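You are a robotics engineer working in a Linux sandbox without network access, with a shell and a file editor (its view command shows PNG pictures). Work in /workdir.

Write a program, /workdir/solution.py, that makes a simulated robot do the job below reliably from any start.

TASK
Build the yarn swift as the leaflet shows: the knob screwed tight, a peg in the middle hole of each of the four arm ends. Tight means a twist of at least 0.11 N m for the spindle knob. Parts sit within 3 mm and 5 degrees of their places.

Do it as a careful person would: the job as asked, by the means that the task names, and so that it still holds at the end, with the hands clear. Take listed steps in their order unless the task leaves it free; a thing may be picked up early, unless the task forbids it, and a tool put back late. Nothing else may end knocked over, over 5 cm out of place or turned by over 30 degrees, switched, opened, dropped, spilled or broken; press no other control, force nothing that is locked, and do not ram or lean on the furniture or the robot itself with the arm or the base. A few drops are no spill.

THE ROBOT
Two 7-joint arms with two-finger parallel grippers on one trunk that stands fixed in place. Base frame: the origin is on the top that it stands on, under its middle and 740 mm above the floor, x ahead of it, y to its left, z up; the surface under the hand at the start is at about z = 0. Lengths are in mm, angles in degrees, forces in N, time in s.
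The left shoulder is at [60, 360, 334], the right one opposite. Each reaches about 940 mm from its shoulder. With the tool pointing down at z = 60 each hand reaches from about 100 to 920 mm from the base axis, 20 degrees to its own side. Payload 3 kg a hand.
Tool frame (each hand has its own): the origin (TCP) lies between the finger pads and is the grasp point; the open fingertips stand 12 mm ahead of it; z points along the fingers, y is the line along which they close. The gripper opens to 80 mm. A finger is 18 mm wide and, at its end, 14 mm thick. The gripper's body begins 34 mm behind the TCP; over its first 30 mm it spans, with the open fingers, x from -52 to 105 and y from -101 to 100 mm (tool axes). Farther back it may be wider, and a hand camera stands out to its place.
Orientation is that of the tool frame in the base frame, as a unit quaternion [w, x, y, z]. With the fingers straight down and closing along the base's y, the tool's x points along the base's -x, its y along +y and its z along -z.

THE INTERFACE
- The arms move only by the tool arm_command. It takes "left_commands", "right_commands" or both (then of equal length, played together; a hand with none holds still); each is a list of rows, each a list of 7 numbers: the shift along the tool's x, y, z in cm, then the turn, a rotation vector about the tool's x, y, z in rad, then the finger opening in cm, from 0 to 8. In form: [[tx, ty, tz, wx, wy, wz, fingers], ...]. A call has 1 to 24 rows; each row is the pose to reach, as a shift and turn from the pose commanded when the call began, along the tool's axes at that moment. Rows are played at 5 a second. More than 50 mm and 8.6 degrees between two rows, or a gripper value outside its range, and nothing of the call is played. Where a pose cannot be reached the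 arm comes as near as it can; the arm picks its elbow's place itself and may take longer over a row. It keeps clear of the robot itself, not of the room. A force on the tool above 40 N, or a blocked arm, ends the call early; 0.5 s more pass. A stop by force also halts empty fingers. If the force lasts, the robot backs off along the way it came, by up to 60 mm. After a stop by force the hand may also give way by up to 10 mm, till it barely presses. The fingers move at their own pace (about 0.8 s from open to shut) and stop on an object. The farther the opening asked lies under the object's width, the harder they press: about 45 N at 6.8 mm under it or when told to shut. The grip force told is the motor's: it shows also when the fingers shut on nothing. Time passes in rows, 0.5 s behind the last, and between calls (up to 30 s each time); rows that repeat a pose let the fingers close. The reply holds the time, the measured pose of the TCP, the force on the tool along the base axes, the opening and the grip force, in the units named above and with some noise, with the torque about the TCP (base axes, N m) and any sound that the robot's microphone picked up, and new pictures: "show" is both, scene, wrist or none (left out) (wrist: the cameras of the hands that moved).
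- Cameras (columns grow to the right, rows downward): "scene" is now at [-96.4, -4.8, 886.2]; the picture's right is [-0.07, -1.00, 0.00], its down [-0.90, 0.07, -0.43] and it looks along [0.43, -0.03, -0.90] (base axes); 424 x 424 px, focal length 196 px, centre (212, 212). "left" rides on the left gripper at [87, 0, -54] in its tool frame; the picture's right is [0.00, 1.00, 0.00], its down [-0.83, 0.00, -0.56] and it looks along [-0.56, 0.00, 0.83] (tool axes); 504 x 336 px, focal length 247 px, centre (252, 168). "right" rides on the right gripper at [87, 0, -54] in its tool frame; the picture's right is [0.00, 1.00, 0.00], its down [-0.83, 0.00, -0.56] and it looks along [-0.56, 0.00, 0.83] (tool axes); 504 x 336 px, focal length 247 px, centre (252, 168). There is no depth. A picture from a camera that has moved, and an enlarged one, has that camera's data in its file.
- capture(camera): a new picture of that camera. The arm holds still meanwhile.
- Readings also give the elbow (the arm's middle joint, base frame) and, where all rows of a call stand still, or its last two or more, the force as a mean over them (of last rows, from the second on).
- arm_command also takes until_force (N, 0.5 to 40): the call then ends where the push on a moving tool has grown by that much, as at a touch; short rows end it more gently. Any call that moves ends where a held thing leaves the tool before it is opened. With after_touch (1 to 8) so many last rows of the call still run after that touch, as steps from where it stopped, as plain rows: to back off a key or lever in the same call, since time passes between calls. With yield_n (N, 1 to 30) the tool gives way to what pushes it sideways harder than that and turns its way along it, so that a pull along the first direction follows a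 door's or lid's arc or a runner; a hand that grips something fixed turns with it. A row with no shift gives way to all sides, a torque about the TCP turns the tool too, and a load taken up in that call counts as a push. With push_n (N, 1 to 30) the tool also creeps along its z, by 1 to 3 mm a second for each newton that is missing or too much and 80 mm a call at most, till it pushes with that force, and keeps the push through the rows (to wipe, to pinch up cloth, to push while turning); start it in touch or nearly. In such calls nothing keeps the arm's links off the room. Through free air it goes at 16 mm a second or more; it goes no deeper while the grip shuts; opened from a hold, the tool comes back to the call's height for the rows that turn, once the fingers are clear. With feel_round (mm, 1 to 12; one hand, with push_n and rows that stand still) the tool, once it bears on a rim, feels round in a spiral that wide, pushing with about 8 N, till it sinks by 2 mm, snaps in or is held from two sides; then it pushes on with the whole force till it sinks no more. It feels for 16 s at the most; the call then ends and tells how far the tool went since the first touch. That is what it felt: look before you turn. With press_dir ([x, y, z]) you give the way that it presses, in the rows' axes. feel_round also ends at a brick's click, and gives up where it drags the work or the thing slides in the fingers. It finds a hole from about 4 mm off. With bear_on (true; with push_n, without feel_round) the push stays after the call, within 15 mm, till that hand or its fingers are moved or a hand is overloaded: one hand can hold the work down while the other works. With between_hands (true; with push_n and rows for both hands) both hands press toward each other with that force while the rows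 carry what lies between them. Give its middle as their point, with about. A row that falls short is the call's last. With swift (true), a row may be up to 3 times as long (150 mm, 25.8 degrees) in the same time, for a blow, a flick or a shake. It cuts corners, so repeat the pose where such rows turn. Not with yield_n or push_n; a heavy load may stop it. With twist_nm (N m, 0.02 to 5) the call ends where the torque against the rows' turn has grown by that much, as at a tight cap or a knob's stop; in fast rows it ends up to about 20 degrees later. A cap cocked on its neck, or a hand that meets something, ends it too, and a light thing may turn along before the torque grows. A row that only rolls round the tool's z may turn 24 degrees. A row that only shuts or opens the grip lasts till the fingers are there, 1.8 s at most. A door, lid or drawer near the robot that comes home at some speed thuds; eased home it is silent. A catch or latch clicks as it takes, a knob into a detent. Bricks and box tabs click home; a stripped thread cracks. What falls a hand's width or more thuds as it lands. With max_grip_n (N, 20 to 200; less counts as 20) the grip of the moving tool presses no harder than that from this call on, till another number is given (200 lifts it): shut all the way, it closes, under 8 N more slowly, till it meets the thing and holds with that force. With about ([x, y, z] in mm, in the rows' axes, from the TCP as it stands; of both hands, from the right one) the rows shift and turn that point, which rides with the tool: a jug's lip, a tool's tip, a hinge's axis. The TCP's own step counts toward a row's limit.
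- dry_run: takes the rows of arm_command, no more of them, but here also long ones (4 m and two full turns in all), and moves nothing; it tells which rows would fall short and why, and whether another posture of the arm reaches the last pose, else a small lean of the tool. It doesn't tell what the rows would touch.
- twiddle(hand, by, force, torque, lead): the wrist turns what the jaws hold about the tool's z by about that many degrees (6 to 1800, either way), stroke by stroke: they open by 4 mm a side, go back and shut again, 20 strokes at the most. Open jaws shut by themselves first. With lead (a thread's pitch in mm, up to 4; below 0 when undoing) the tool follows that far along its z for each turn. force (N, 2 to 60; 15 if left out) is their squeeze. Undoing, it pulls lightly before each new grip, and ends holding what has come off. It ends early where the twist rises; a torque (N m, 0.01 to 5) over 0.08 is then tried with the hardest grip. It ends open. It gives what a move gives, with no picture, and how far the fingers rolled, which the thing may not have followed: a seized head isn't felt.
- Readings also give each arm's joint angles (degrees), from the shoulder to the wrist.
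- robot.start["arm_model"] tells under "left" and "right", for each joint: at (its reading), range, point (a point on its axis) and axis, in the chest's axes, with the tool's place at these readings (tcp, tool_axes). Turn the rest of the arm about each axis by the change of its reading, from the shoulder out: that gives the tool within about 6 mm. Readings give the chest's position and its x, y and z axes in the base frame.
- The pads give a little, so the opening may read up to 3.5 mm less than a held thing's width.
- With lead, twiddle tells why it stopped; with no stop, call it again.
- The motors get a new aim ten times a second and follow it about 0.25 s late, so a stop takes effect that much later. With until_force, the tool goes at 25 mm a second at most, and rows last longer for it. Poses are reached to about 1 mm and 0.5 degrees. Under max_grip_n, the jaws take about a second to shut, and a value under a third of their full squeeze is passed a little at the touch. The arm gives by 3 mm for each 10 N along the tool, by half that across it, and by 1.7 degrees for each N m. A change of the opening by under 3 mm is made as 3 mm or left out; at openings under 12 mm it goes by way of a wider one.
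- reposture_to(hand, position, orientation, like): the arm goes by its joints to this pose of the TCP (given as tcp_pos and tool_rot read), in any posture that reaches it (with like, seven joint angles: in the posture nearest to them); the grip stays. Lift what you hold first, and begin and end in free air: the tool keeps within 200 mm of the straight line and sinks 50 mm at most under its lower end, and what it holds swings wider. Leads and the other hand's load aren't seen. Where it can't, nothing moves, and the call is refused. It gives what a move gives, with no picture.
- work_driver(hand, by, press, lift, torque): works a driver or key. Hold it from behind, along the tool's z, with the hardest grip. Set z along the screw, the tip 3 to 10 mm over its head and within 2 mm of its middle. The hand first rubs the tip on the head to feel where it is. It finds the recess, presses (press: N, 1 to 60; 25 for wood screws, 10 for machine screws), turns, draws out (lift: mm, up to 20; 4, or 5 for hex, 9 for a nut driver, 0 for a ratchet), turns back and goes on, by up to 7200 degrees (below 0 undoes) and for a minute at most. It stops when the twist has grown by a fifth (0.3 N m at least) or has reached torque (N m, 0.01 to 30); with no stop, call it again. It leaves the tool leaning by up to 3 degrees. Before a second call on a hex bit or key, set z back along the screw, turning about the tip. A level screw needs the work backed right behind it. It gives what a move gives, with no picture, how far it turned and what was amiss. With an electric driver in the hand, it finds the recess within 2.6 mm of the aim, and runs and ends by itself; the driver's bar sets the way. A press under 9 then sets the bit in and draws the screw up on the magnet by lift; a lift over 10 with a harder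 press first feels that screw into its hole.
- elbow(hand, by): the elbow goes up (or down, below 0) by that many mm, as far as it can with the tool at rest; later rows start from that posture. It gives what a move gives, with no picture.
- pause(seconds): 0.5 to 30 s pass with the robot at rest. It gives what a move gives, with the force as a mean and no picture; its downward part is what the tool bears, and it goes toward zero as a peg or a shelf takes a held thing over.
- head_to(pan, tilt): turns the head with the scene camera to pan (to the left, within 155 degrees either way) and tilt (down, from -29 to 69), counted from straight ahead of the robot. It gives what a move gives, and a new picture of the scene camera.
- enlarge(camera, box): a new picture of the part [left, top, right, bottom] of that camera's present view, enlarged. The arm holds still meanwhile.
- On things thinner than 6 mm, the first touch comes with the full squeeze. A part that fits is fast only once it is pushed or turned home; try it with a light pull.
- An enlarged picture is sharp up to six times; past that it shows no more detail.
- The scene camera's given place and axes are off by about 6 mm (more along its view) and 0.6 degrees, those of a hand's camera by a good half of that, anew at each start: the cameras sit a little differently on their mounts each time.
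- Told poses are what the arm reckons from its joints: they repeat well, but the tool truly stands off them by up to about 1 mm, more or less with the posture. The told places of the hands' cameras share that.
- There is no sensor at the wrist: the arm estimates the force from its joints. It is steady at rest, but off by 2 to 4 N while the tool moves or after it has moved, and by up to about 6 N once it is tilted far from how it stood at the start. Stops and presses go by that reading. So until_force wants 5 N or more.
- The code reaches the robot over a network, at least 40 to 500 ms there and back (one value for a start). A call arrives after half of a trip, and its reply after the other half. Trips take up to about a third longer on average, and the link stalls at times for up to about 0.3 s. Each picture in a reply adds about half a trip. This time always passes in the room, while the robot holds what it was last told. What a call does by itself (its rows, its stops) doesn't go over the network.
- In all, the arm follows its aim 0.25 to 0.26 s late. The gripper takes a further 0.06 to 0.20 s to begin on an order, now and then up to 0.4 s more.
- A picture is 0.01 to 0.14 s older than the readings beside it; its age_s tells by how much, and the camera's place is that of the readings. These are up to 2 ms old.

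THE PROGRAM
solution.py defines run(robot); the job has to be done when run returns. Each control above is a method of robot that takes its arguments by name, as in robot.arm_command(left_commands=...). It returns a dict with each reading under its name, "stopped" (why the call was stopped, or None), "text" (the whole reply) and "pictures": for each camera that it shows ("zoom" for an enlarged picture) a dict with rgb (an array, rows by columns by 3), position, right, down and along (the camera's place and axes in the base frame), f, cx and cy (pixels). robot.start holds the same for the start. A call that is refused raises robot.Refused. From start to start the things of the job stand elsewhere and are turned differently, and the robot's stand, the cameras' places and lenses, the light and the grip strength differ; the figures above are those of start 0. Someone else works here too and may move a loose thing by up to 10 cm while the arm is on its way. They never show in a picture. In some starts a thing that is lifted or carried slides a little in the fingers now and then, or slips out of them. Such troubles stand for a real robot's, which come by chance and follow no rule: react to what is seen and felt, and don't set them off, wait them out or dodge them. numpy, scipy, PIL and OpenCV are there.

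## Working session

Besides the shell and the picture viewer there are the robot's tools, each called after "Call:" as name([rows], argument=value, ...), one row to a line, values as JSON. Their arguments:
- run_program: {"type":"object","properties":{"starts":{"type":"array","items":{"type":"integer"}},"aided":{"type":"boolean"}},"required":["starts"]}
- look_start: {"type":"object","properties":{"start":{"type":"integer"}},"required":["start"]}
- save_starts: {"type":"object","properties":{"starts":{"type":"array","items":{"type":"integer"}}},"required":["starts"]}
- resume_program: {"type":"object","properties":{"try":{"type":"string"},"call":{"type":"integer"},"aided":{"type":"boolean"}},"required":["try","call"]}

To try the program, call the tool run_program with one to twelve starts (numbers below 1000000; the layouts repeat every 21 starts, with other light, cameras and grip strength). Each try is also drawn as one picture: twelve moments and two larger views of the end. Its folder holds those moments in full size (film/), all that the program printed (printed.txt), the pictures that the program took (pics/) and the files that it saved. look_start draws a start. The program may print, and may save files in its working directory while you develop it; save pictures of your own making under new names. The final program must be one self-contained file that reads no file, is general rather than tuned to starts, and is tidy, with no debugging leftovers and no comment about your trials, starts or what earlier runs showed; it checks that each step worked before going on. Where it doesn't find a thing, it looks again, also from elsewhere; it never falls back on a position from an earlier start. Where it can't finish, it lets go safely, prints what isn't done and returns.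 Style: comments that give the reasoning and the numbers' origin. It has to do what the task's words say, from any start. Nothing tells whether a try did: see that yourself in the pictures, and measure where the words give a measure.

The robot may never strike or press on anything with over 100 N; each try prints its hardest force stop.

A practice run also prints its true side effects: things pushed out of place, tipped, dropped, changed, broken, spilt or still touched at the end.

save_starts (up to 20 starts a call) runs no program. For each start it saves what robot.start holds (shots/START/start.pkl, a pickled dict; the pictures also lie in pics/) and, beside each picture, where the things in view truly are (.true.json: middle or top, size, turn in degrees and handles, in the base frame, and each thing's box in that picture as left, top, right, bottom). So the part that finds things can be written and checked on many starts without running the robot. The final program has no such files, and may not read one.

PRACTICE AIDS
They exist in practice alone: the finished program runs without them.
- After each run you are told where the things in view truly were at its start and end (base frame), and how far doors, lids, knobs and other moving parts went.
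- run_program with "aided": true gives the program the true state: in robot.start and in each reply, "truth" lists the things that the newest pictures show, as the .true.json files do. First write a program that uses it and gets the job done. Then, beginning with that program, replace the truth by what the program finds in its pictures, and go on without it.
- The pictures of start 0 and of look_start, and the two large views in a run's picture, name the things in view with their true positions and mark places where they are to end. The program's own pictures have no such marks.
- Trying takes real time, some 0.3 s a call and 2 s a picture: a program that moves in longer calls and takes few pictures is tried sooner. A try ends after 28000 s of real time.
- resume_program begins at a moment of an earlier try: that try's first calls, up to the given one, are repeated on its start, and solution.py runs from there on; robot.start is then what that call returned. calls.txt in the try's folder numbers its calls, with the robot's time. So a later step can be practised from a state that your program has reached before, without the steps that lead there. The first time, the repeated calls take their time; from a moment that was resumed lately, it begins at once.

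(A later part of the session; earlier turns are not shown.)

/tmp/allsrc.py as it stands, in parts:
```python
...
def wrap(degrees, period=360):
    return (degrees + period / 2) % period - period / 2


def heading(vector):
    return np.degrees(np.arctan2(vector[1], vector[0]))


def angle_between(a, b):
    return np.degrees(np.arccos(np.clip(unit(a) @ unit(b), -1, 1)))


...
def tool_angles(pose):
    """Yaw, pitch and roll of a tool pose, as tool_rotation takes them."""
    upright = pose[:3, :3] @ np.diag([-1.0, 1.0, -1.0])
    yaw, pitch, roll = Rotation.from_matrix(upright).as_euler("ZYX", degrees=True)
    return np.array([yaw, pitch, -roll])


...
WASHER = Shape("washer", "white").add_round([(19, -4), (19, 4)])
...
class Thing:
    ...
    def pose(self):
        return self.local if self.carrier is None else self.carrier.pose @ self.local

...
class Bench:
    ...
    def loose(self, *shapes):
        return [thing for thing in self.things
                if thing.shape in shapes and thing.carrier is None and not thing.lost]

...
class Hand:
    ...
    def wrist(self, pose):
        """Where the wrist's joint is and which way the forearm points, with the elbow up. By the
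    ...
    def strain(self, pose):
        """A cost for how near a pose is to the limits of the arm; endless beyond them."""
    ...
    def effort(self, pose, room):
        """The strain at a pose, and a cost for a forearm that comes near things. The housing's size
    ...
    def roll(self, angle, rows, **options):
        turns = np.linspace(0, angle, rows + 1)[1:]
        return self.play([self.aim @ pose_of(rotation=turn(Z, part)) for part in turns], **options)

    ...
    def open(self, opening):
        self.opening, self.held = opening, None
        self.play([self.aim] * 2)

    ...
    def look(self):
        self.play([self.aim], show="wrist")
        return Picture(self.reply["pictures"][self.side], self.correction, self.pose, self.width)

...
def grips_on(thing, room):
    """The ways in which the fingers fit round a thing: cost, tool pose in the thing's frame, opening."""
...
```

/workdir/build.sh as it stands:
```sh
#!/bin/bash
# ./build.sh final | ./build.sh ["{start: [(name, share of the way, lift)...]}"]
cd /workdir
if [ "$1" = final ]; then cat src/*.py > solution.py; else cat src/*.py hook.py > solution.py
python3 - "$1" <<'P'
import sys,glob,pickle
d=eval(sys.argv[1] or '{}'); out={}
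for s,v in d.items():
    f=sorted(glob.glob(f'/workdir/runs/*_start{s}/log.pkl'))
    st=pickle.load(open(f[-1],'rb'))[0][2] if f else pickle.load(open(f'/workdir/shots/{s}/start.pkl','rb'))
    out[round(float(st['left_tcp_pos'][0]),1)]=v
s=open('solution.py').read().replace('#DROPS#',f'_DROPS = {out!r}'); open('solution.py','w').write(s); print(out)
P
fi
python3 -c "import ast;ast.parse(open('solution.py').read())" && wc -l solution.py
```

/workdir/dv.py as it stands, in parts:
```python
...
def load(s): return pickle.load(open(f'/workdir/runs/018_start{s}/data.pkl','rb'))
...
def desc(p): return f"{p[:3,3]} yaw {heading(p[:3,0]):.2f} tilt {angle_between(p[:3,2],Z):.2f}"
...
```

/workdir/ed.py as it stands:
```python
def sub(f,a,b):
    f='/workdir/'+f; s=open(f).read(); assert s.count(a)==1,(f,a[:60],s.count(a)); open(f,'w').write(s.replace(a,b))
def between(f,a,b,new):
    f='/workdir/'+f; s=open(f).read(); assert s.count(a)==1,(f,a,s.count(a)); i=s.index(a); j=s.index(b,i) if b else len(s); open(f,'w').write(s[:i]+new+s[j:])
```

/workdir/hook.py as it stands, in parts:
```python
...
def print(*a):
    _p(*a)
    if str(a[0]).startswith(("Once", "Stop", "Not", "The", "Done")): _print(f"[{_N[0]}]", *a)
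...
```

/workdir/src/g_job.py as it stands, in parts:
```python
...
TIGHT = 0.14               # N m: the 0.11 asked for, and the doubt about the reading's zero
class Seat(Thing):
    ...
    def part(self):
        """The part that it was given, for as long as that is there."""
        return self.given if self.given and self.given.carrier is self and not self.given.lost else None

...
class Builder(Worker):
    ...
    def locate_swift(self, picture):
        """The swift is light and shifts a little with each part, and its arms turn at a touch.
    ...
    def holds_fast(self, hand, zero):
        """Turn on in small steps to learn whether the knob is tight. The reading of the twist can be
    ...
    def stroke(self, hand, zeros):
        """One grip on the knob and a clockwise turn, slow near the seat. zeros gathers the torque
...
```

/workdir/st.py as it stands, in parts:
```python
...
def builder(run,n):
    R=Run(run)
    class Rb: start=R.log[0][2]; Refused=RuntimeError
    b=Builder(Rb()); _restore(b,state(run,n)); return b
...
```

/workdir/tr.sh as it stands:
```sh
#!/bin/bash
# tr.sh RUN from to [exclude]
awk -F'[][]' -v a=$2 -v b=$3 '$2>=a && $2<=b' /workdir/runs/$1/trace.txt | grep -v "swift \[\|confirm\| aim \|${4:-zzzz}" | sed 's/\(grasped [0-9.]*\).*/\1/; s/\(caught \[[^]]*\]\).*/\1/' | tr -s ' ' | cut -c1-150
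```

```bash
cd /workdir && python3 - <<'E'
from ed import *
between('src/g_job.py','    def holds_fast(self, hand, zero):','    def stroke(self','''    def holds_fast(self, hand, zero):
        """Turn on in small steps to learn whether the knob is tight. The reading of the twist can be
        0.2 N m off, so the camera has to confirm it: only a tight knob drags the whole swift round.
        A push from the side may turn it by 2 degrees as well, so it has to follow by twice that."""
        def yaws():
            self.locate_swift(hand.look())
            return np.array([heading(part.pose[:3, 0]) for part in (self.bench.base, self.wheel)])

        before, twists = yaws(), []
        for step in range(16):
            hand.roll(2.5, 2)
            twists.append(hand.torque[2] - zero)
            twist, dragged = np.mean(twists[-3:]), wrap(before - yaws()).min()
            if dragged > 4 and twist > TIGHT:
                print(f"The knob holds against {twist:.2f} N m.")
                return True
            if dragged > 12 or step > 0 and dragged < 1 and twist < TIGHT / 2:
                break
        return False

''')
E
./build.sh
```

```text
{}
2372 solution.py
```

Call:
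run_program(starts=[132,133,134,135,147,148,149,150,151,152,153,155])

```text
start 132: the program ran to its end; ended at 1180 s after 812 calls; force stops 0; side effects: none; picture: runs/040_start132/film.png
truly, at the start (base frame, mm): cross foot middle [410.0, -315.0, 22.0], turned 90.0 degrees; swift spacer middle [515.0, -230.0, 31.0], turned 90.0 degrees; swift arm middle [662.0, -204.0, 20.0], turned -81.0 degrees; nylon washer middle [515.0, -310.0, 15.0], turned 90.0 degrees; swift arm middle [620.0, 216.0, 20.0], turned 90.0 degrees; nylon washer middle [285.0, 413.0, 4.0], turned -173.0 degrees; yarn peg middle [415.0, 286.0, 66.0], turned 90.0 degrees; yarn peg middle [415.0, 344.0, 66.0], turned 90.0 degrees; spindle knob middle [515.0, 280.0, 22.0], turned 90.0 degrees; swift foot with spindle middle [515.0, -20.0, 67.0], turned 90.0 degrees; grey project board middle [515.0, -20.0, 16.0], turned 90.0 degrees; orange t-shirt middle [338.0, 569.0, 31.0], its own corners (two of the hem, then the upper outer ends) [[327.0, 601.0, 9.0], [320.0, 575.0, 1.0], [252.0, 511.0, 1.0], [438.0, 597.0, 2.0]], the middle of its top edge [355.0, 526.0, 2.0], 22% lying open; yarn swift leaflet middle [192.0, -1.0, 133.0], turned 94.0 degrees
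truly, at the end (base frame, mm): cross foot middle [515.0, -20.0, 22.0], turned 0.0 degrees; swift spacer middle [515.0, -19.0, 53.0], turned 32.0 degrees; swift arm middle [515.0, -20.0, 90.0], turned -43.0 degrees; swift arm middle [515.0, -20.0, 90.0], turned 45.0 degrees; nylon washer middle [514.0, -20.0, 103.0], turned 127.0 degrees; yarn peg middle [628.0, -126.0, 133.0], turned 45.0 degrees; yarn peg middle [406.0, -130.0, 133.0], turned 16.0 degrees; yarn peg middle [623.0, 91.0, 133.0], turned 15.0 degrees; yarn peg middle [401.0, 87.0, 133.0], turned 45.0 degrees; spindle knob middle [515.0, -20.0, 119.0], turned 60.0 degrees; orange t-shirt middle [338.0, 569.0, 31.0], its own corners (two of the hem, then the upper outer ends) [[327.0, 601.0, 9.0], [320.0, 575.0, 1.0], [252.0, 511.0, 1.0], [438.0, 597.0, 2.0]], the middle of its top edge [355.0, 526.0, 2.0], 22% lying open
[76] Once more: the cross foot has moved.
[613] The knob holds against 0.25 N m.
[812] The swift is built.
calls 812 cpu 77

start 133: the program ran to its end; ended at 1096 s after 723 calls; force stops 0; side effects: none; picture: runs/040_start133/film.png
truly, at the start (base frame, mm): cross foot middle [410.0, -315.0, 22.0], turned 90.0 degrees; swift spacer middle [515.0, -230.0, 31.0], turned 90.0 degrees; swift arm middle [573.0, -312.0, 20.0], turned 87.0 degrees; swift arm middle [620.0, 216.0, 20.0], turned 90.0 degrees; nylon washer middle [374.0, 68.0, 15.0], turned -98.0 degrees; yarn peg middle [415.0, 228.0, 66.0], turned 90.0 degrees; yarn peg middle [415.0, 286.0, 66.0], turned 90.0 degrees; yarn peg middle [415.0, 344.0, 66.0], turned 90.0 degrees; spindle knob middle [481.0, 288.0, 22.0], turned -122.0 degrees; swift foot with spindle middle [515.0, -20.0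, 67.0], turned 90.0 degrees; grey project board middle [515.0, -20.0, 16.0], turned 90.0 degrees
truly, at the end (base frame, mm): cross foot middle [515.0, -20.0, 22.0], turned 179.0 degrees; swift spacer middle [516.0, -19.0, 53.0], turned 149.0 degrees; swift arm middle [515.0, -20.0, 90.0], turned 136.0 degrees; nylon washer middle [515.0, -20.0, 103.0], turned 150.0 degrees; swift arm middle [515.0, -20.0, 90.0], turned 45.0 degrees; yarn peg middle [626.0, -128.0, 133.0], turned 76.0 degrees; yarn peg middle [405.0, -129.0, 133.0], turned 44.0 degrees; yarn peg middle [625.0, 89.0, 133.0], turned 45.0 degrees; yarn peg middle [404.0, 88.0, 133.0], turned 45.0 degrees; spindle knob middle [515.0, -20.0, 119.0], turned 174.0 degrees; orange t-shirt middle [339.0, 569.0, 31.0], its own corners (two of the hem, then the upper outer ends) [[327.0, 601.0, 9.0], [320.0, 575.0, 1.0], [252.0, 511.0, 1.0], [438.0, 596.0, 2.0]], the middle of its top edge [355.0, 525.0, 2.0], 22% lying open
[528] The knob holds against 0.52 N m.
[723] The swift is built.
calls 723 cpu 78

start 134: the program ran to its end; ended at 1302 s after 765 calls; force stops 0; side effects: none; picture: runs/040_start134/film.png
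truly, at the start (base frame, mm): cross foot middle [410.0, -265.0, 22.0], turned 90.0 degrees; swift spacer middle [515.0, -180.0, 31.0], turned 90.0 degrees; swift arm middle [592.0, -300.0, 20.0], turned 95.0 degrees; nylon washer middle [515.0, -260.0, 15.0], turned 90.0 degrees; swift arm middle [620.0, 266.0, 20.0], turned 90.0 degrees; nylon washer middle [363.0, 474.0, 13.0], turned -114.0 degrees; yarn peg middle [415.0, 220.0, 66.0], turned 90.0 degrees; yarn peg middle [415.0, 278.0, 66.0], turned 90.0 degrees; yarn peg middle [415.0, 336.0, 66.0], turned 90.0 degrees; yarn peg middle [415.0, 394.0, 66.0], turned 90.0 degrees; spindle knob middle [515.0, 330.0, 22.0], turned 90.0 degrees; swift foot with spindle middle [515.0, 30.0, 67.0], turned 90.0 degrees; grey project board middle [515.0, 30.0, 16.0], turned 90.0 degrees; orange t-shirt middle [339.0, 619.0, 31.0], its own corners (two of the hem, then the upper outer ends) [[327.0, 651.0, 9.0], [320.0, 625.0, 1.0], [252.0, 561.0, 1.0], [438.0, 646.0, 2.0]], the middle of its top edge [355.0, 575.0, 2.0], 22% lying open
truly, at the end (base frame, mm): cross foot middle [516.0, 30.0, 22.0], turned -179.0 degrees; swift spacer middle [516.0, 30.0, 53.0], turned -180.0 degrees; swift arm middle [516.0, 30.0, 90.0], turned 136.0 degrees; swift arm middle [516.0, 30.0, 90.0], turned 45.0 degrees; nylon washer middle [516.0, 30.0, 103.0], turned -136.0 degrees; yarn peg middle [627.0, -78.0, 133.0], turned 45.0 degrees; yarn peg middle [407.0, -80.0, 133.0], turned 46.0 degrees; yarn peg middle [625.0, 140.0, 133.0], turned 45.0 degrees; yarn peg middle [404.0, 138.0, 133.0], turned 44.0 degrees; spindle knob middle [516.0, 30.0, 119.0], turned 60.0 degrees; orange t-shirt middle [339.0, 619.0, 31.0], its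 own corners (two of the hem, then the upper outer ends) [[327.0, 651.0, 9.0], [320.0, 625.0, 1.0], [252.0, 561.0, 1.0], [438.0, 646.0, 2.0]], the middle of its top edge [355.0, 575.0, 2.0], 22% lying open
[553] The knob holds against 0.33 N m.
[765] The swift is built.
calls 765 cpu 64

start 135: the program ran to its end; ended at 1293 s after 785 calls; force stops 0; side effects: none; picture: runs/040_start135/film.png
truly, at the start (base frame, mm): cross foot middle [410.0, -315.0, 22.0], turned 90.0 degrees; swift spacer middle [515.0, -230.0, 31.0], turned 90.0 degrees; swift arm middle [620.0, -256.0, 20.0], turned 90.0 degrees; nylon washer middle [515.0, -310.0, 15.0], turned 90.0 degrees; swift arm middle [620.0, 216.0, 20.0], turned 90.0 degrees; nylon washer middle [437.0, 17.0, 15.0], turned -168.0 degrees; yarn peg middle [415.0, 170.0, 66.0], turned 90.0 degrees; yarn peg middle [415.0, 228.0, 66.0], turned 90.0 degrees; yarn peg middle [415.0, 286.0, 66.0], turned 90.0 degrees; yarn peg middle [415.0, 344.0, 66.0], turned 90.0 degrees; spindle knob middle [515.0, 280.0, 22.0], turned 90.0 degrees; swift foot with spindle middle [515.0, -20.0, 67.0], turned 90.0 degrees; grey project board middle [515.0, -20.0, 16.0], turned 90.0 degrees
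truly, at the end (base frame, mm): cross foot middle [515.0, -20.0, 22.0], turned -179.0 degrees; swift spacer middle [514.0, -20.0, 53.0], turned 31.0 degrees; swift arm middle [515.0, -20.0, 90.0], turned 136.0 degrees; nylon washer middle [515.0, -20.0, 103.0], turned 151.0 degrees; swift arm middle [515.0, -20.0, 90.0], turned 45.0 degrees; yarn peg middle [626.0, -128.0, 133.0], turned 44.0 degrees; yarn peg middle [406.0, -131.0, 133.0], turned 17.0 degrees; yarn peg middle [623.0, 90.0, 133.0], turned 15.0 degrees; yarn peg middle [404.0, 88.0, 133.0], turned 46.0 degrees; spindle knob middle [515.0, -20.0, 119.0], turned 60.0 degrees; orange t-shirt middle [339.0, 569.0, 31.0], its own corners (two of the hem, then the upper outer ends) [[327.0, 601.0, 9.0], [320.0, 575.0, 1.0], [252.0, 511.0, 1.0], [438.0, 596.0, 2.0]], the middle of its top edge [355.0, 525.0, 2.0], 22% lying open
[582] The knob holds against 0.50 N m.
[785] The swift is built.
calls 785 cpu 67

start 147: the program ran to its end; ended at 1191 s after 826 calls; force stops 0; side effects: none; picture: runs/040_start147/film.png
truly, at the start (base frame, mm): cross foot middle [410.0, -315.0, 22.0], turned 90.0 degrees; swift spacer middle [515.0, -230.0, 31.0], turned 90.0 degrees; swift arm middle [620.0, -256.0, 20.0], turned 90.0 degrees; nylon washer middle [515.0, -310.0, 15.0], turned 90.0 degrees; swift arm middle [620.0, 216.0, 20.0], turned 90.0 degrees; nylon washer middle [407.0, -56.0, 15.0], turned -30.0 degrees; yarn peg middle [415.0, 228.0, 66.0], turned 90.0 degrees; yarn peg middle [415.0, 286.0, 66.0], turned 90.0 degrees; yarn peg middle [415.0, 344.0, 66.0], turned 90.0 degrees; spindle knob middle [515.0, 280.0, 22.0], turned 90.0 degrees; swift foot with spindle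 middle [515.0, -20.0, 67.0], turned 90.0 degrees; grey project board middle [515.0, -20.0, 16.0], turned 90.0 degrees; yarn swift leaflet middle [208.0, -31.0, 133.0], turned 80.0 degrees; orange t-shirt middle [339.0, 569.0, 31.0], its own corners (two of the hem, then the upper outer ends) [[327.0, 601.0, 9.0], [320.0, 575.0, 1.0], [252.0, 511.0, 1.0], [438.0, 596.0, 2.0]], the middle of its top edge [355.0, 525.0, 2.0], 22% lying open
truly, at the end (base frame, mm): cross foot middle [515.0, -20.0, 22.0], turned -180.0 degrees; swift spacer middle [516.0, -20.0, 53.0], turned 148.0 degrees; swift arm middle [515.0, -20.0, 90.0], turned 136.0 degrees; swift arm middle [515.0, -20.0, 90.0], turned 46.0 degrees; nylon washer middle [515.0, -20.0, 103.0], turned -7.0 degrees; yarn peg middle [628.0, -127.0, 133.0], turned 45.0 degrees; yarn peg middle [407.0, -131.0, 133.0], turned 14.0 degrees; yarn peg middle [624.0, 91.0, 133.0], turned 15.0 degrees; yarn peg middle [403.0, 87.0, 133.0], turned 44.0 degrees; spindle knob middle [515.0, -20.0, 119.0], turned 53.0 degrees; orange t-shirt middle [339.0, 569.0, 31.0], its own corners (two of the hem, then the upper outer ends) [[327.0, 601.0, 9.0], [320.0, 575.0, 1.0], [252.0, 511.0, 1.0], [438.0, 596.0, 2.0]], the middle of its top edge [355.0, 525.0, 2.0], 22% lying open
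[599] The knob holds against 0.47 N m.
[826] The swift is built.
calls 826 cpu 89

start 148: the program ran to its end; ended at 1311 s after 872 calls; force stops 0; side effects: none; picture: runs/040_start148/film.png
truly, at the start (base frame, mm): cross foot middle [410.0, -365.0, 22.0], turned 90.0 degrees; swift spacer middle [515.0, -280.0, 31.0], turned 90.0 degrees; swift arm middle [651.0, -310.0, 20.0], turned 75.0 degrees; nylon washer middle [515.0, -360.0, 15.0], turned 90.0 degrees; swift arm middle [620.0, 166.0, 20.0], turned 90.0 degrees; swift foot with spindle middle [515.0, -70.0, 67.0], turned 90.0 degrees; grey project board middle [515.0, -70.0, 16.0], turned 90.0 degrees
truly, at the end (base frame, mm): cross foot middle [515.0, -71.0, 22.0], turned 180.0 degrees; swift spacer middle [515.0, -71.0, 53.0], turned 29.0 degrees; swift arm middle [515.0, -71.0, 90.0], turned -45.0 degrees; nylon washer middle [515.0, -71.0, 103.0], turned 120.0 degrees; swift arm middle [515.0, -71.0, 90.0], turned 45.0 degrees; yarn peg middle [624.0, -180.0, 133.0], turned 51.0 degrees; yarn peg middle [404.0, -179.0, 133.0], turned -15.0 degrees; yarn peg middle [625.0, 38.0, 133.0], turned 77.0 degrees; yarn peg middle [405.0, 39.0, 133.0], turned 44.0 degrees; spindle knob middle [515.0, -71.0, 119.0], turned 1.0 degrees; orange t-shirt middle [339.0, 519.0, 31.0], its own corners (two of the hem, then the upper outer ends) [[327.0, 551.0, 9.0], [320.0, 525.0, 1.0], [252.0, 461.0, 1.0], [438.0, 546.0, 2.0]], the middle of its top edge [355.0, 475.0, 2.0], 22% lying open
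[364] Once more: the washer has moved.
[417] Once more: the knob is not where it was.
[425] Once more: the knob is not where it was.
[655] The knob holds against 0.36 N m.
[872] The swift is built.
calls 872 cpu 98

start 149: the program ran to its end; ended at 1063 s after 740 calls; force stops 0; side effects: none; picture: runs/040_start149/film.png
truly, at the start (base frame, mm): cross foot middle [410.0, -315.0, 22.0], turned 90.0 degrees; swift spacer middle [515.0, -230.0, 31.0], turned 90.0 degrees; swift arm middle [601.0, -375.0, 20.0], turned 83.0 degrees; swift arm middle [620.0, 216.0, 20.0], turned 90.0 degrees; nylon washer middle [294.0, 238.0, 4.0], turned -50.0 degrees; yarn peg middle [415.0, 170.0, 66.0], turned 90.0 degrees; yarn peg middle [415.0, 228.0, 66.0], turned 90.0 degrees; yarn peg middle [415.0, 286.0, 66.0], turned 90.0 degrees; yarn peg middle [415.0, 344.0, 66.0], turned 90.0 degrees; spindle knob middle [474.0, 273.0, 22.0], turned 5.0 degrees; swift foot with spindle middle [515.0, -20.0, 67.0], turned 90.0 degrees; grey project board middle [515.0, -20.0, 16.0], turned 90.0 degrees
truly, at the end (base frame, mm): cross foot middle [516.0, -21.0, 22.0], turned -180.0 degrees; swift spacer middle [516.0, -20.0, 53.0], turned 150.0 degrees; swift arm middle [515.0, -20.0, 90.0], turned 136.0 degrees; swift arm middle [515.0, -20.0, 90.0], turned 45.0 degrees; nylon washer middle [515.0, -20.0, 103.0], turned -3.0 degrees; yarn peg middle [626.0, -129.0, 133.0], turned 45.0 degrees; yarn peg middle [406.0, -130.0, 133.0], turned 14.0 degrees; yarn peg middle [625.0, 90.0, 133.0], turned 14.0 degrees; yarn peg middle [405.0, 89.0, 133.0], turned 46.0 degrees; spindle knob middle [515.0, -20.0, 119.0], turned -78.0 degrees; orange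 t-shirt middle [339.0, 569.0, 31.0], its own corners (two of the hem, then the upper outer ends) [[327.0, 601.0, 9.0], [320.0, 575.0, 1.0], [252.0, 511.0, 1.0], [438.0, 596.0, 2.0]], the middle of its top edge [355.0, 525.0, 2.0], 22% lying open
[334] Once more: the washer slipped out of the fingers.
[555] The knob holds against 0.47 N m.
[740] The swift is built.
calls 740 cpu 69

start 150: the program ran to its end; ended at 1123 s after 712 calls; force stops 0; side effects: none; picture: runs/040_start150/film.png
truly, at the start (base frame, mm): 
truly, at the end (base frame, mm): cross foot middle [516.0, -20.0, 22.0], turned -180.0 degrees; swift spacer middle [516.0, -20.0, 53.0], turned -180.0 degrees; swift arm middle [515.0, -20.0, 90.0], turned 136.0 degrees; nylon washer middle [516.0, -20.0, 103.0], turned 148.0 degrees; swift arm middle [515.0, -20.0, 90.0], turned 45.0 degrees; yarn peg middle [627.0, -128.0, 133.0], turned 44.0 degrees; yarn peg middle [406.0, -130.0, 133.0], turned 14.0 degrees; yarn peg middle [624.0, 90.0, 133.0], turned 15.0 degrees; yarn peg middle [404.0, 88.0, 133.0], turned 45.0 degrees; spindle knob middle [516.0, -20.0, 119.0], turned 54.0 degrees; orange t-shirt middle [338.0, 569.0, 31.0], its own corners (two of the hem, then the upper outer ends) [[327.0, 601.0, 9.0], [320.0, 575.0, 1.0], [252.0, 511.0, 1.0], [438.0, 597.0, 2.0]], the middle of its top edge [355.0, 526.0, 2.0], 22% lying open
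[524] The knob holds against 0.29 N m.
[712] The swift is built.
calls 712 cpu 71

start 151: the program ran to its end; ended at 1133 s after 723 calls; force stops 0; side effects: none; picture: runs/040_start151/film.png
truly, at the start (base frame, mm): cross foot middle [410.0, -315.0, 22.0], turned 90.0 degrees; swift spacer middle [515.0, -230.0, 31.0], turned 90.0 degrees; swift arm middle [627.0, -354.0, 20.0], turned 76.0 degrees; nylon washer middle [515.0, -310.0, 15.0], turned 90.0 degrees; swift arm middle [620.0, 216.0, 20.0], turned 90.0 degrees; nylon washer middle [324.0, 155.0, 4.0], turned 0.0 degrees; yarn peg middle [415.0, 170.0, 66.0], turned 90.0 degrees; yarn peg middle [415.0, 228.0, 66.0], turned 90.0 degrees; yarn peg middle [415.0, 286.0, 66.0], turned 90.0 degrees; yarn peg middle [415.0, 344.0, 66.0], turned 90.0 degrees; spindle knob middle [515.0, 280.0, 22.0], turned 90.0 degrees; swift foot with spindle middle [515.0, -20.0, 67.0], turned 90.0 degrees; grey project board middle [515.0, -20.0, 16.0], turned 90.0 degrees
truly, at the end (base frame, mm): cross foot middle [516.0, -19.0, 22.0], turned -180.0 degrees; swift spacer middle [515.0, -19.0, 53.0], turned 150.0 degrees; swift arm middle [515.0, -20.0, 90.0], turned 136.0 degrees; nylon washer middle [515.0, -20.0, 103.0], turned 150.0 degrees; swift arm middle [515.0, -20.0, 90.0], turned 45.0 degrees; yarn peg middle [626.0, -127.0, 133.0], turned 44.0 degrees; yarn peg middle [405.0, -129.0, 133.0], turned 15.0 degrees; yarn peg middle [625.0, 90.0, 133.0], turned 14.0 degrees; yarn peg middle [404.0, 88.0, 133.0], turned 43.0 degrees; spindle knob middle [515.0, -20.0, 119.0], turned 54.0 degrees; orange t-shirt middle [339.0, 569.0, 31.0], its own corners (two of the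 hem, then the upper outer ends) [[327.0, 601.0, 9.0], [320.0, 575.0, 1.0], [252.0, 511.0, 1.0], [438.0, 596.0, 2.0]], the middle of its top edge [355.0, 525.0, 2.0], 22% lying open
[535] The knob holds against 0.46 N m.
[723] The swift is built.
calls 723 cpu 75

start 152: the program ran to its end; ended at 1441 s after 866 calls; force stops 0; side effects: none; picture: runs/040_start152/film.png
truly, at the start (base frame, mm): cross foot middle [410.0, -315.0, 22.0], turned 90.0 degrees; swift spacer middle [515.0, -230.0, 31.0], turned 90.0 degrees; swift arm middle [645.0, -274.0, 20.0], turned 80.0 degrees; nylon washer middle [515.0, -310.0, 15.0], turned 90.0 degrees; swift arm middle [620.0, 216.0, 20.0], turned 90.0 degrees; nylon washer middle [319.0, -105.0, 4.0], turned -86.0 degrees; yarn peg middle [415.0, 170.0, 66.0], turned 90.0 degrees; yarn peg middle [415.0, 228.0, 66.0], turned 90.0 degrees; yarn peg middle [415.0, 286.0, 66.0], turned 90.0 degrees; yarn peg middle [415.0, 344.0, 66.0], turned 90.0 degrees; spindle knob middle [515.0, 280.0, 22.0], turned 90.0 degrees; swift foot with spindle middle [515.0, -20.0, 67.0], turned 90.0 degrees; grey project board middle [515.0, -20.0, 16.0], turned 90.0 degrees
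truly, at the end (base frame, mm): cross foot middle [516.0, -20.0, 22.0], turned 1.0 degrees; swift spacer middle [516.0, -20.0, 53.0], turned 152.0 degrees; swift arm middle [516.0, -20.0, 90.0], turned 136.0 degrees; nylon washer middle [516.0, -20.0, 103.0], turned -180.0 degrees; swift arm middle [516.0, -20.0, 90.0], turned 46.0 degrees; yarn peg middle [628.0, -127.0, 133.0], turned 45.0 degrees; yarn peg middle [408.0, -131.0, 133.0], turned 14.0 degrees; yarn peg middle [624.0, 91.0, 133.0], turned 46.0 degrees; yarn peg middle [404.0, 87.0, 133.0], turned 47.0 degrees; spindle knob middle [516.0, -20.0, 119.0], turned 30.0 degrees; orange t-shirt middle [339.0, 569.0, 31.0], its own corners (two of the hem, then the upper outer ends) [[327.0, 601.0, 9.0], [320.0, 575.0, 1.0], [252.0, 511.0, 1.0], [438.0, 596.0, 2.0]], the middle of its top edge [355.0, 525.0, 2.0], 22% lying open
[61] Once more: the cross foot slipped out of the fingers.
[136] Once more: the cross foot does not go on.
[151] Once more: the cross foot has moved.
[653] The knob holds against 0.34 N m.
[866] The swift is built.
calls 866 cpu 84

start 153: the program ran to its end; ended at 884 s after 682 calls; force stops 0; side effects: none; picture: runs/040_start153/film.png
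truly, at the start (base frame, mm): cross foot middle [410.0, -315.0, 22.0], turned 90.0 degrees; swift spacer middle [515.0, -230.0, 31.0], turned 90.0 degrees; swift arm middle [662.0, -204.0, 20.0], turned -81.0 degrees; nylon washer middle [515.0, -310.0, 15.0], turned 90.0 degrees; swift arm middle [620.0, 216.0, 20.0], turned 90.0 degrees; nylon washer middle [285.0, 413.0, 4.0], turned -173.0 degrees; yarn peg middle [415.0, 286.0, 66.0], turned 90.0 degrees; yarn peg middle [415.0, 344.0, 66.0], turned 90.0 degrees; spindle knob middle [515.0, 280.0, 22.0], turned 90.0 degrees; swift foot with spindle middle [515.0, -20.0, 67.0], turned 90.0 degrees; grey project board middle [515.0, -20.0, 16.0], turned 90.0 degrees; orange t-shirt middle [338.0, 569.0, 31.0], its own corners (two of the hem, then the upper outer ends) [[327.0, 601.0, 9.0], [320.0, 575.0, 1.0], [252.0, 511.0, 1.0], [438.0, 597.0, 2.0]], the middle of its top edge [355.0, 526.0, 2.0], 22% lying open; yarn swift leaflet middle [192.0, -1.0, 133.0], turned 94.0 degrees
truly, at the end (base frame, mm): cross foot middle [514.0, -19.0, 22.0], turned -180.0 degrees; swift arm middle [514.0, -19.0, 90.0], turned 136.0 degrees; swift arm middle [514.0, -19.0, 90.0], turned 45.0 degrees; nylon washer middle [329.0, 309.0, 4.0], turned -153.0 degrees; yarn peg middle [415.0, 170.0, 66.0], turned 90.0 degrees; yarn peg middle [415.0, 228.0, 66.0], turned 90.0 degrees; yarn peg middle [415.0, 286.0, 66.0], turned 90.0 degrees; yarn peg middle [415.0, 344.0, 66.0], turned 90.0 degrees; spindle knob middle [515.0, 280.0, 22.0], turned 90.0 degrees; orange t-shirt middle [338.0, 569.0, 31.0], its own corners (two of the hem, then the upper outer ends) [[327.0, 601.0, 9.0], [320.0, 575.0, 1.0], [252.0, 511.0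, 1.0], [438.0, 597.0, 2.0]], the middle of its top edge [355.0, 526.0, 2.0], 22% lying open
[214] Once more: the washer slipped out of the fingers.
[291] Once more: the arm slipped out of the fingers.
[413] Once more: the washer slipped out of the fingers.
[436] Once more: the washer is hemmed in.
[448] Once more: the washer is hemmed in.
[460] Once more: the washer is hemmed in.
[472] Once more: the washer is hemmed in.
[484] Once more: the washer is hemmed in.
[496] Once more: the washer is hemmed in.
[508] Once more: the washer is hemmed in.
[520] Once more: the washer is hemmed in.
[532] Once more: the washer is hemmed in.
[544] Once more: the washer is hemmed in.
[556] Once more: the washer is hemmed in.
[568] Once more: the washer is hemmed in.
[580] Once more: the washer is hemmed in.
[592] Once more: the washer is hemmed in.
[604] Once more: the washer is hemmed in.
[616] Once more: the washer is hemmed in.
[628] Once more: the washer is hemmed in.
[654] Once more: the washer is hemmed in.
[680] Once more: the washer is hemmed in.
[680] Stopped: a step has failed twenty times.
[682] Not done: the washer is not on the spindle; the knob is not on the spindle; the knob is not tight; an arm end has no peg; an arm end has no peg; an arm end has no peg; an arm end has no peg.
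calls 682 cpu 205

start 155: the program ran to its end; ended at 1278 s after 719 calls; force stops 0; side effects: none; picture: runs/040_start155/film.png
truly, at the start (base frame, mm): cross foot middle [410.0, -265.0, 22.0], turned 90.0 degrees; swift spacer middle [515.0, -180.0, 31.0], turned 90.0 degrees; swift arm middle [592.0, -300.0, 20.0], turned 95.0 degrees; nylon washer middle [515.0, -260.0, 15.0], turned 90.0 degrees; swift arm middle [620.0, 266.0, 20.0], turned 90.0 degrees; nylon washer middle [363.0, 474.0, 13.0], turned -114.0 degrees; yarn peg middle [415.0, 220.0, 66.0], turned 90.0 degrees; yarn peg middle [415.0, 278.0, 66.0], turned 90.0 degrees; yarn peg middle [415.0, 336.0, 66.0], turned 90.0 degrees; yarn peg middle [415.0, 394.0, 66.0], turned 90.0 degrees; spindle knob middle [515.0, 330.0, 22.0], turned 90.0 degrees; swift foot with spindle middle [515.0, 30.0, 67.0], turned 90.0 degrees; grey project board middle [515.0, 30.0, 16.0], turned 90.0 degrees; orange t-shirt middle [339.0, 619.0, 31.0], its own corners (two of the hem, then the upper outer ends) [[327.0, 651.0, 9.0], [320.0, 625.0, 1.0], [252.0, 561.0, 1.0], [438.0, 646.0, 2.0]], the middle of its top edge [355.0, 575.0, 2.0], 22% lying open
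truly, at the end (base frame, mm): cross foot middle [515.0, 30.0, 22.0], turned -180.0 degrees; swift spacer middle [515.0, 30.0, 53.0], turned -180.0 degrees; swift arm middle [515.0, 30.0, 90.0], turned 136.0 degrees; swift arm middle [515.0, 30.0, 90.0], turned 45.0 degrees; nylon washer middle [515.0, 30.0, 103.0], turned -169.0 degrees; yarn peg middle [626.0, -79.0, 133.0], turned 45.0 degrees; yarn peg middle [406.0, -80.0, 133.0], turned 43.0 degrees; yarn peg middle [624.0, 140.0, 133.0], turned 45.0 degrees; yarn peg middle [405.0, 138.0, 133.0], turned 44.0 degrees; spindle knob middle [515.0, 30.0, 119.0], turned 53.0 degrees; orange t-shirt middle [339.0, 619.0, 31.0], its own corners (two of the hem, then the upper outer ends) [[327.0, 651.0, 9.0], [320.0, 625.0, 1.0], [252.0, 561.0, 1.0], [438.0, 646.0, 2.0]], the middle of its top edge [355.0, 575.0, 2.0], 22% lying open
[543] The knob holds against 0.41 N m.
[719] The swift is built.
calls 719 cpu 66
```

```bash
cd /workdir; ./tr.sh 040_start153 385 470 | cut -c1-200; ./tr.sh 040_start153 625 682 | cut -c1-200; (python3 st.py 040_start153 430 &  python3 gr.py 040_start152; wait)
```

```text
[386] inserted entry 41 end 6.0 at 6.8 off [-0.2 0.4] caught []
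[390] sits arm True [-0.2 0.1 -0.1] tilt 0.2 q 0.98
[397] examine washer [285. 412.9 4. ] yaw 0.0 tilt 0.0 moved [4.6 0. 1.4] lost []
[399] plan left cost 7.3 open 50 pick [285. 412.9 16.1 -60. 32. -0. ] place [514. -18.4 115.1 -89.6 32. 0. ]
[411] grasped 36.5
[413] Once more: the washer slipped out of the fingers.
[418] seek washer None
[424] survey lost: []
[430] examine washer [328.1 309.5 4. ] yaw 0.1 tilt 0.0 moved [ 2.6 -0.6 2.5] lost []
[432] plan? left cost 1.4 open 50 pick [510. 380. 27.1 0.2 32. -0. ] place [513.9 -18.5 115.1 -89.6 32. 0. ]
[434] plan? left cost 2.6 open 50 pick [550. 190. 26.2 -29.8 16. -0. ] place [513.9 -18.5 114.2 -89.6 16. 0. ]
[436] plan? left cost 1.5 open 50 pick [590. 340. 27.1 -14.8 32. -0. ] place [ 513.9 -18.5 115.1 -104.6 32. 0. ]
[436] Once more: the washer is hemmed in.
[442] examine washer [328.4 309.5 4. ] yaw 1.0 tilt 0.0 moved [ 0.3 -0. 0. ] lost []
[444] plan? left cost 1.4 open 50 pick [510. 380. 27.1 15.2 32. 0. ] place [ 513.9 -18.5 115.1 -104.6 32. 0. ]
[446] plan? left cost 2.6 open 50 pick [550. 190. 26.2 -29.8 16. -0. ] place [513.9 -18.5 114.2 -89.6 16. 0. ]
[448] plan? left cost 1.5 open 50 pick [590. 340. 27.1 -14.8 32. -0. ] place [ 513.9 -18.5 115.1 -104.6 32. 0. ]
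[448] Once more: the washer is hemmed in.
[454] examine washer [328. 309.6 4. ] yaw 1.0 tilt 0.0 moved [-0.4 0.1 -0. ] lost []
[456] plan? left cost 1.4 open 50 pick [510. 380. 27.1 0.2 32. 0. ] place [513.9 -18.5 115.1 -89.6 32. 0. ]
[458] plan? left cost 2.6 open 50 pick [550. 190. 26.2 -29.8 16. -0. ] place [513.9 -18.5 114.2 -89.6 16. 0. ]
[460] plan? left cost 1.5 open 50 pick [590. 340. 27.1 -14.8 32. 0. ] place [ 513.9 -18.5 115.1 -104.6 32. 0. ]
[460] Once more: the washer is hemmed in.
[466] examine washer [328.4 309.6 4. ] yaw 2.3 tilt 0.0 moved [0.4 0. 0. ] lost []
[468] plan? left cost 1.4 open 50 pick [510. 380. 27.1 15.1 32. -0. ] place [ 513.9 -18.5 115.1 -104.6 32. 0. ]
[470] plan? left cost 2.6 open 50 pick [550. 190. 26.2 -29.9 16. -0. ] place [513.9 -18.5 114.2 -89.6 16. 0. ]
[626] plan? left cost 2.6 open 50 pick [550. 190. 26.2 -29.9 16. 0. ] place [513.9 -18.5 114.2 -89.6 16. 0. ]
[628] plan? left cost 1.5 open 50 pick [590. 340. 27.1 -14.9 32. -0. ] place [ 513.9 -18.5 115.1 -104.6 32. 0. ]
[628] Once more: the washer is hemmed in.
[634] examine washer [328.4 309.5 4. ] yaw 4.4 tilt 0.0 moved [ 0.1 -0.2 -0. ] lost []
[638] plan? left cost 1.4 open 50 pick [510. 380. 27.1 0.1 32. -0. ] place [513.9 -18.5 115.1 -89.6 32. 0. ]
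[640] plan? left cost 2.6 open 50 pick [550. 190. 26.2 -29.9 16. -0. ] place [513.9 -18.5 114.2 -89.6 16. 0. ]
[642] plan? left cost 1.5 open 50 pick [590. 340. 27.1 -14.9 32. -0. ] place [ 513.9 -18.5 115.1 -104.6 32. 0. ]
[654] Once more: the washer is hemmed in.
[660] examine washer [328.3 309.7 4. ] yaw 4.4 tilt 0.0 moved [-0. 0.2 0. ] lost []
[664] plan? left cost 1.4 open 50 pick [510. 380. 27.1 0.1 32. -0. ] place [513.9 -18.5 115.1 -89.6 32. 0. ]
[666] plan? left cost 2.6 open 50 pick [550. 190. 26.2 -29.9 16. -0. ] place [513.9 -18.5 114.2 -89.6 16. 0. ]
[668] plan? left cost 1.5 open 50 pick [590. 340. 27.1 -14.9 32. -0. ] place [ 513.9 -18.5 115.1 -104.6 32. 0. ]
[680] Once more: the washer is hemmed in.
[680] Stopped: a step has failed twenty times.
[682] Not done: the washer is not on the spindle; the knob is not on the spindle; the knob is not tight; an arm end has no peg; an arm end has no peg;
```

View /workdir/runs/040_start153/film.png

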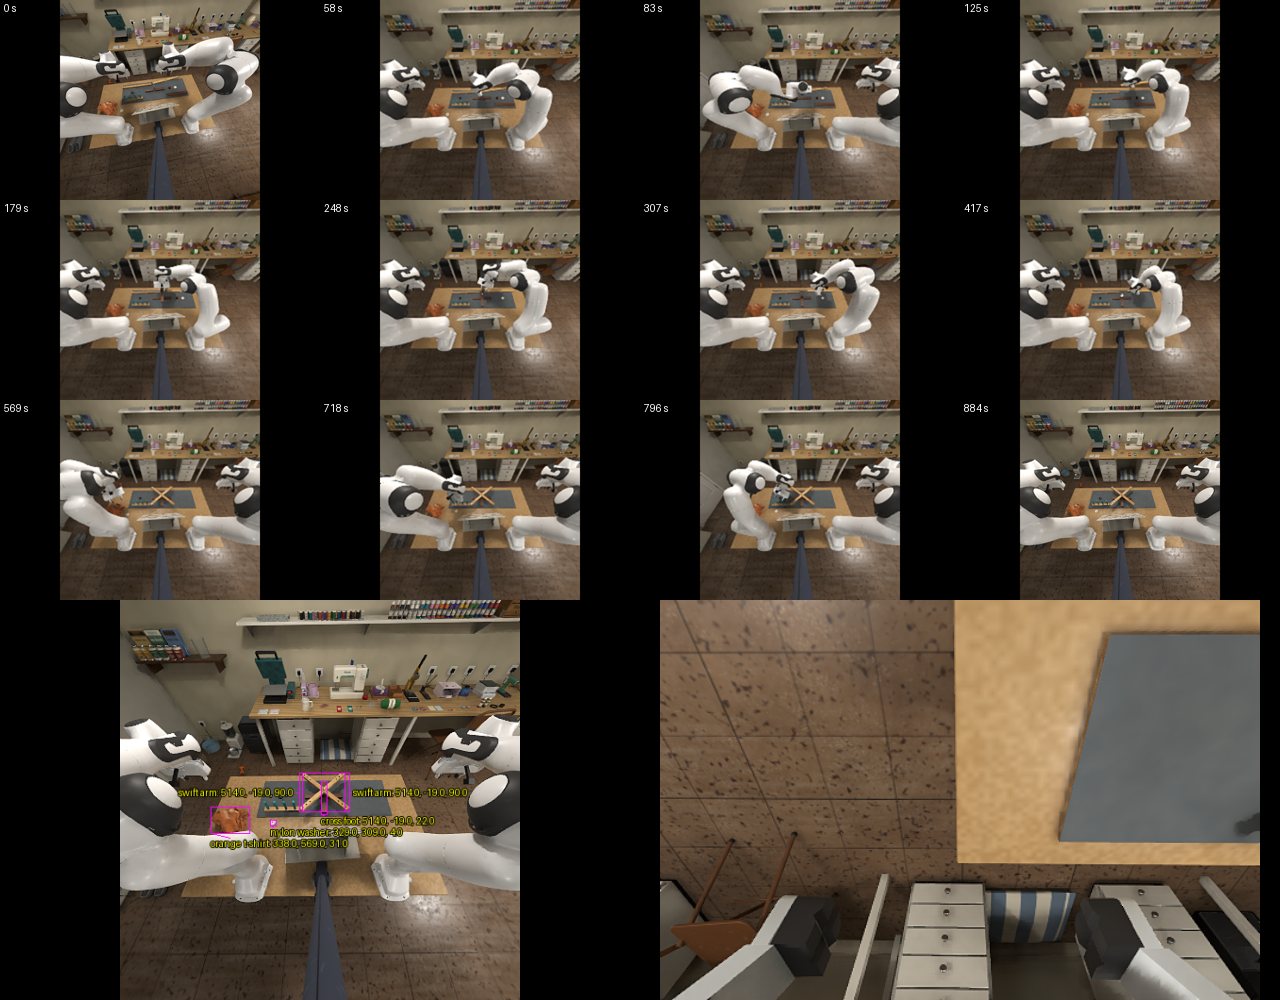

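```bash
cd /workdir && cat > t65.py <<'E'
from st import *
b=builder('040_start153',430); seat=b.stack[5]
part=b.bench.loose(WASHER)[0]
room=b.room(part); grips=list(grips_on(part,room)); print(len(grips),desc(b.bench.things[0].pose))
for h in b.hands:
    rows=[]
    for c,g,o in grips:
        T=part.pose@g; w,f=h.wrist(T); r=w-h.shoulder
        hinge=np.cross(f,T[:3,2]); tw=abs(wrap(heading(hinge @ T[:3, :3]) - 90 + 45 * h.outward))
        rows.append((-h.outward*round(np.hypot(*r[:2])),round(np.linalg.norm(r)),round(r[2]),round(c,1),tool_angles(T).round(),'twist',round(tw),'roll',round(angle_between(hinge,np.cross(Z,r))),'bend',round(angle_between(f,T[:3,2])),'in',round(-h.outward*heading(r)),round(h.strain(T),1),round(h.effort(T,room),1)))
    for r in sorted([r for r in rows if r[6]<160],key=first)[:14]: print(h.side,*r)
E
python3 t65.py; cat kin.py; python3 - <<'E'
import pickle
s=pickle.load(open('/workdir/shots/0/start.pkl','rb'))
print(s['arm_model']['left'])
E
```

```text
88 [209.38   0.66 136.27] yaw -86.08 tilt 30.01
right 580 597 -143 9.8 [ 30. -32.   0.] twist 147 roll 69 bend 20 in 68 inf inf
right 580 597 -143 1.0 [-150.   32.   -0.] twist 33 roll 69 bend 20 in 68 inf inf
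right 585 601 -139 9.1 [ 30. -24.   0.] twist 123 roll 44 bend 21 in 68 inf inf
right 585 601 -139 3.7 [-150.   24.   -0.] twist 57 roll 44 bend 21 in 68 inf inf
right 592 607 -133 12.4 [ 30. -16.   0.] twist 104 roll 24 bend 25 in 69 inf inf
right 595 610 -133 8.4 [ 30. -16.   0.] twist 104 roll 23 bend 26 in 69 inf inf
right 596 611 -133 11.8 [ 15. -32.   0.] twist 150 roll 59 bend 31 in 70 inf inf
right 596 611 -133 3.0 [-165.   32.   -0.] twist 30 roll 59 bend 31 in 70 inf inf
right 599 613 -130 8.1 [ 15. -24.   0.] twist 135 roll 42 bend 30 in 70 inf inf
right 599 613 -130 3.7 [-165.   24.   -0.] twist 45 roll 42 bend 30 in 70 inf inf
right 601 615 -130 12.1 [ 15. -24.   0.] twist 135 roll 42 bend 30 in 69 inf inf
right 601 615 -130 23.7 [-165.   24.   -0.] twist 45 roll 42 bend 30 in 69 inf inf
right 604 617 -126 11.4 [ 15. -16.   0.] twist 121 roll 25 bend 31 in 70 inf inf
right 604 617 -126 29.6 [45. -8.  0.] twist 74 roll 6 bend 31 in 69 inf inf
left -304 319 -96 12.4 [-15. -16.   0.] twist 133 roll 175 bend 9 in 12 inf inf
left -301 316 -96 11.4 [  0. -16.   0.] twist 141 roll 167 bend 9 in 7 inf inf
left -300 315 -96 8.4 [-15. -16.   0.] twist 133 roll 175 bend 9 in 12 inf inf
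left -298 313 -96 7.4 [  0. -16.   0.] twist 140 roll 167 bend 10 in 8 inf inf
left -296 311 -96 12.4 [-15. -16.   0.] twist 133 roll 175 bend 10 in 12 inf inf
left -294 309 -96 11.4 [  0. -16.   0.] twist 140 roll 167 bend 10 in 8 inf inf
left -291 307 -96 8.4 [-30. -16.   0.] twist 127 roll 159 bend 10 in 16 inf inf
left -288 304 -96 11.4 [-30. -16.   0.] twist 128 roll 158 bend 11 in 16 inf inf
left -287 303 -97 11.4 [ 15. -16.   0.] twist 144 roll 153 bend 11 in 3 inf inf
left -285 301 -97 7.4 [ 15. -16.   0.] twist 143 roll 153 bend 11 in 4 inf inf
left -282 298 -97 11.4 [ 15. -16.   0.] twist 143 roll 153 bend 12 in 4 inf inf
left -273 289 -93 13.1 [-15. -24.   0.] twist 134 roll 175 bend 19 in 11 inf inf
left -272 288 -94 12.1 [  0. -24.   0.] twist 137 roll 168 bend 20 in 10 inf inf
left -269 284 -94 8.1 [  0. -24.   0.] twist 137 roll 168 bend 20 in 10 inf inf
from dv import *
def fk(model,q,chest=np.array([0,0,334.])):
    P=np.array(model['point'],float); A=np.array(model['axis'],float); T=pose_of(model['tcp'],np.array(model['tool_axes']).T)
    for i in range(7):
        Rm=turn(A[i],q[i]-model['at'][i]); M=pose_of(P[i]-Rm@P[i],Rm)
        P[i+1:]=carry(M,P[i+1:]); A[i+1:]=A[i+1:]@Rm.T; T=M@T
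    return P+chest,A,shifted(T,chest)
{'at': [7.34, -11.22, 6.5, 133.14, 1.48, 57.99, 12.95], 'range': [[-164.0, 164.0], [-99.0, 99.0], [-164.0, 164.0], [6.0, 174.0], [-164.0, 164.0], [-33.0, 179.0], [-209.0, 119.0]], 'point': [[60.0, 360.0, 0.0], [60.0, 360.0, 0.0], [-1.0, 367.9, 310.0], [77.6, 348.3, 325.9], [437.1, 263.6, 192.5], [437.1, 263.6, 192.5], [522.9, 243.9, 85.6]], 'axis': [[0.0, 0.0, -1.0], [0.1277, 0.9918, 0.0], [0.193, -0.0249, -0.9809], [0.237, 0.9713, 0.022], [-0.8267, 0.1897, 0.5297], [0.2237, 0.9747, 0.0001], [-0.0005, 0.0, 1.0]], 'slides': [False, False, False, False, False, False, False], 'tcp': [523.0, 243.9, -14.4], 'tool_axes': [[-1.0, -0.0005, -0.0005], [-0.0005, 1.0, 0.0], [0.0005, 0.0, -1.0]]}
```

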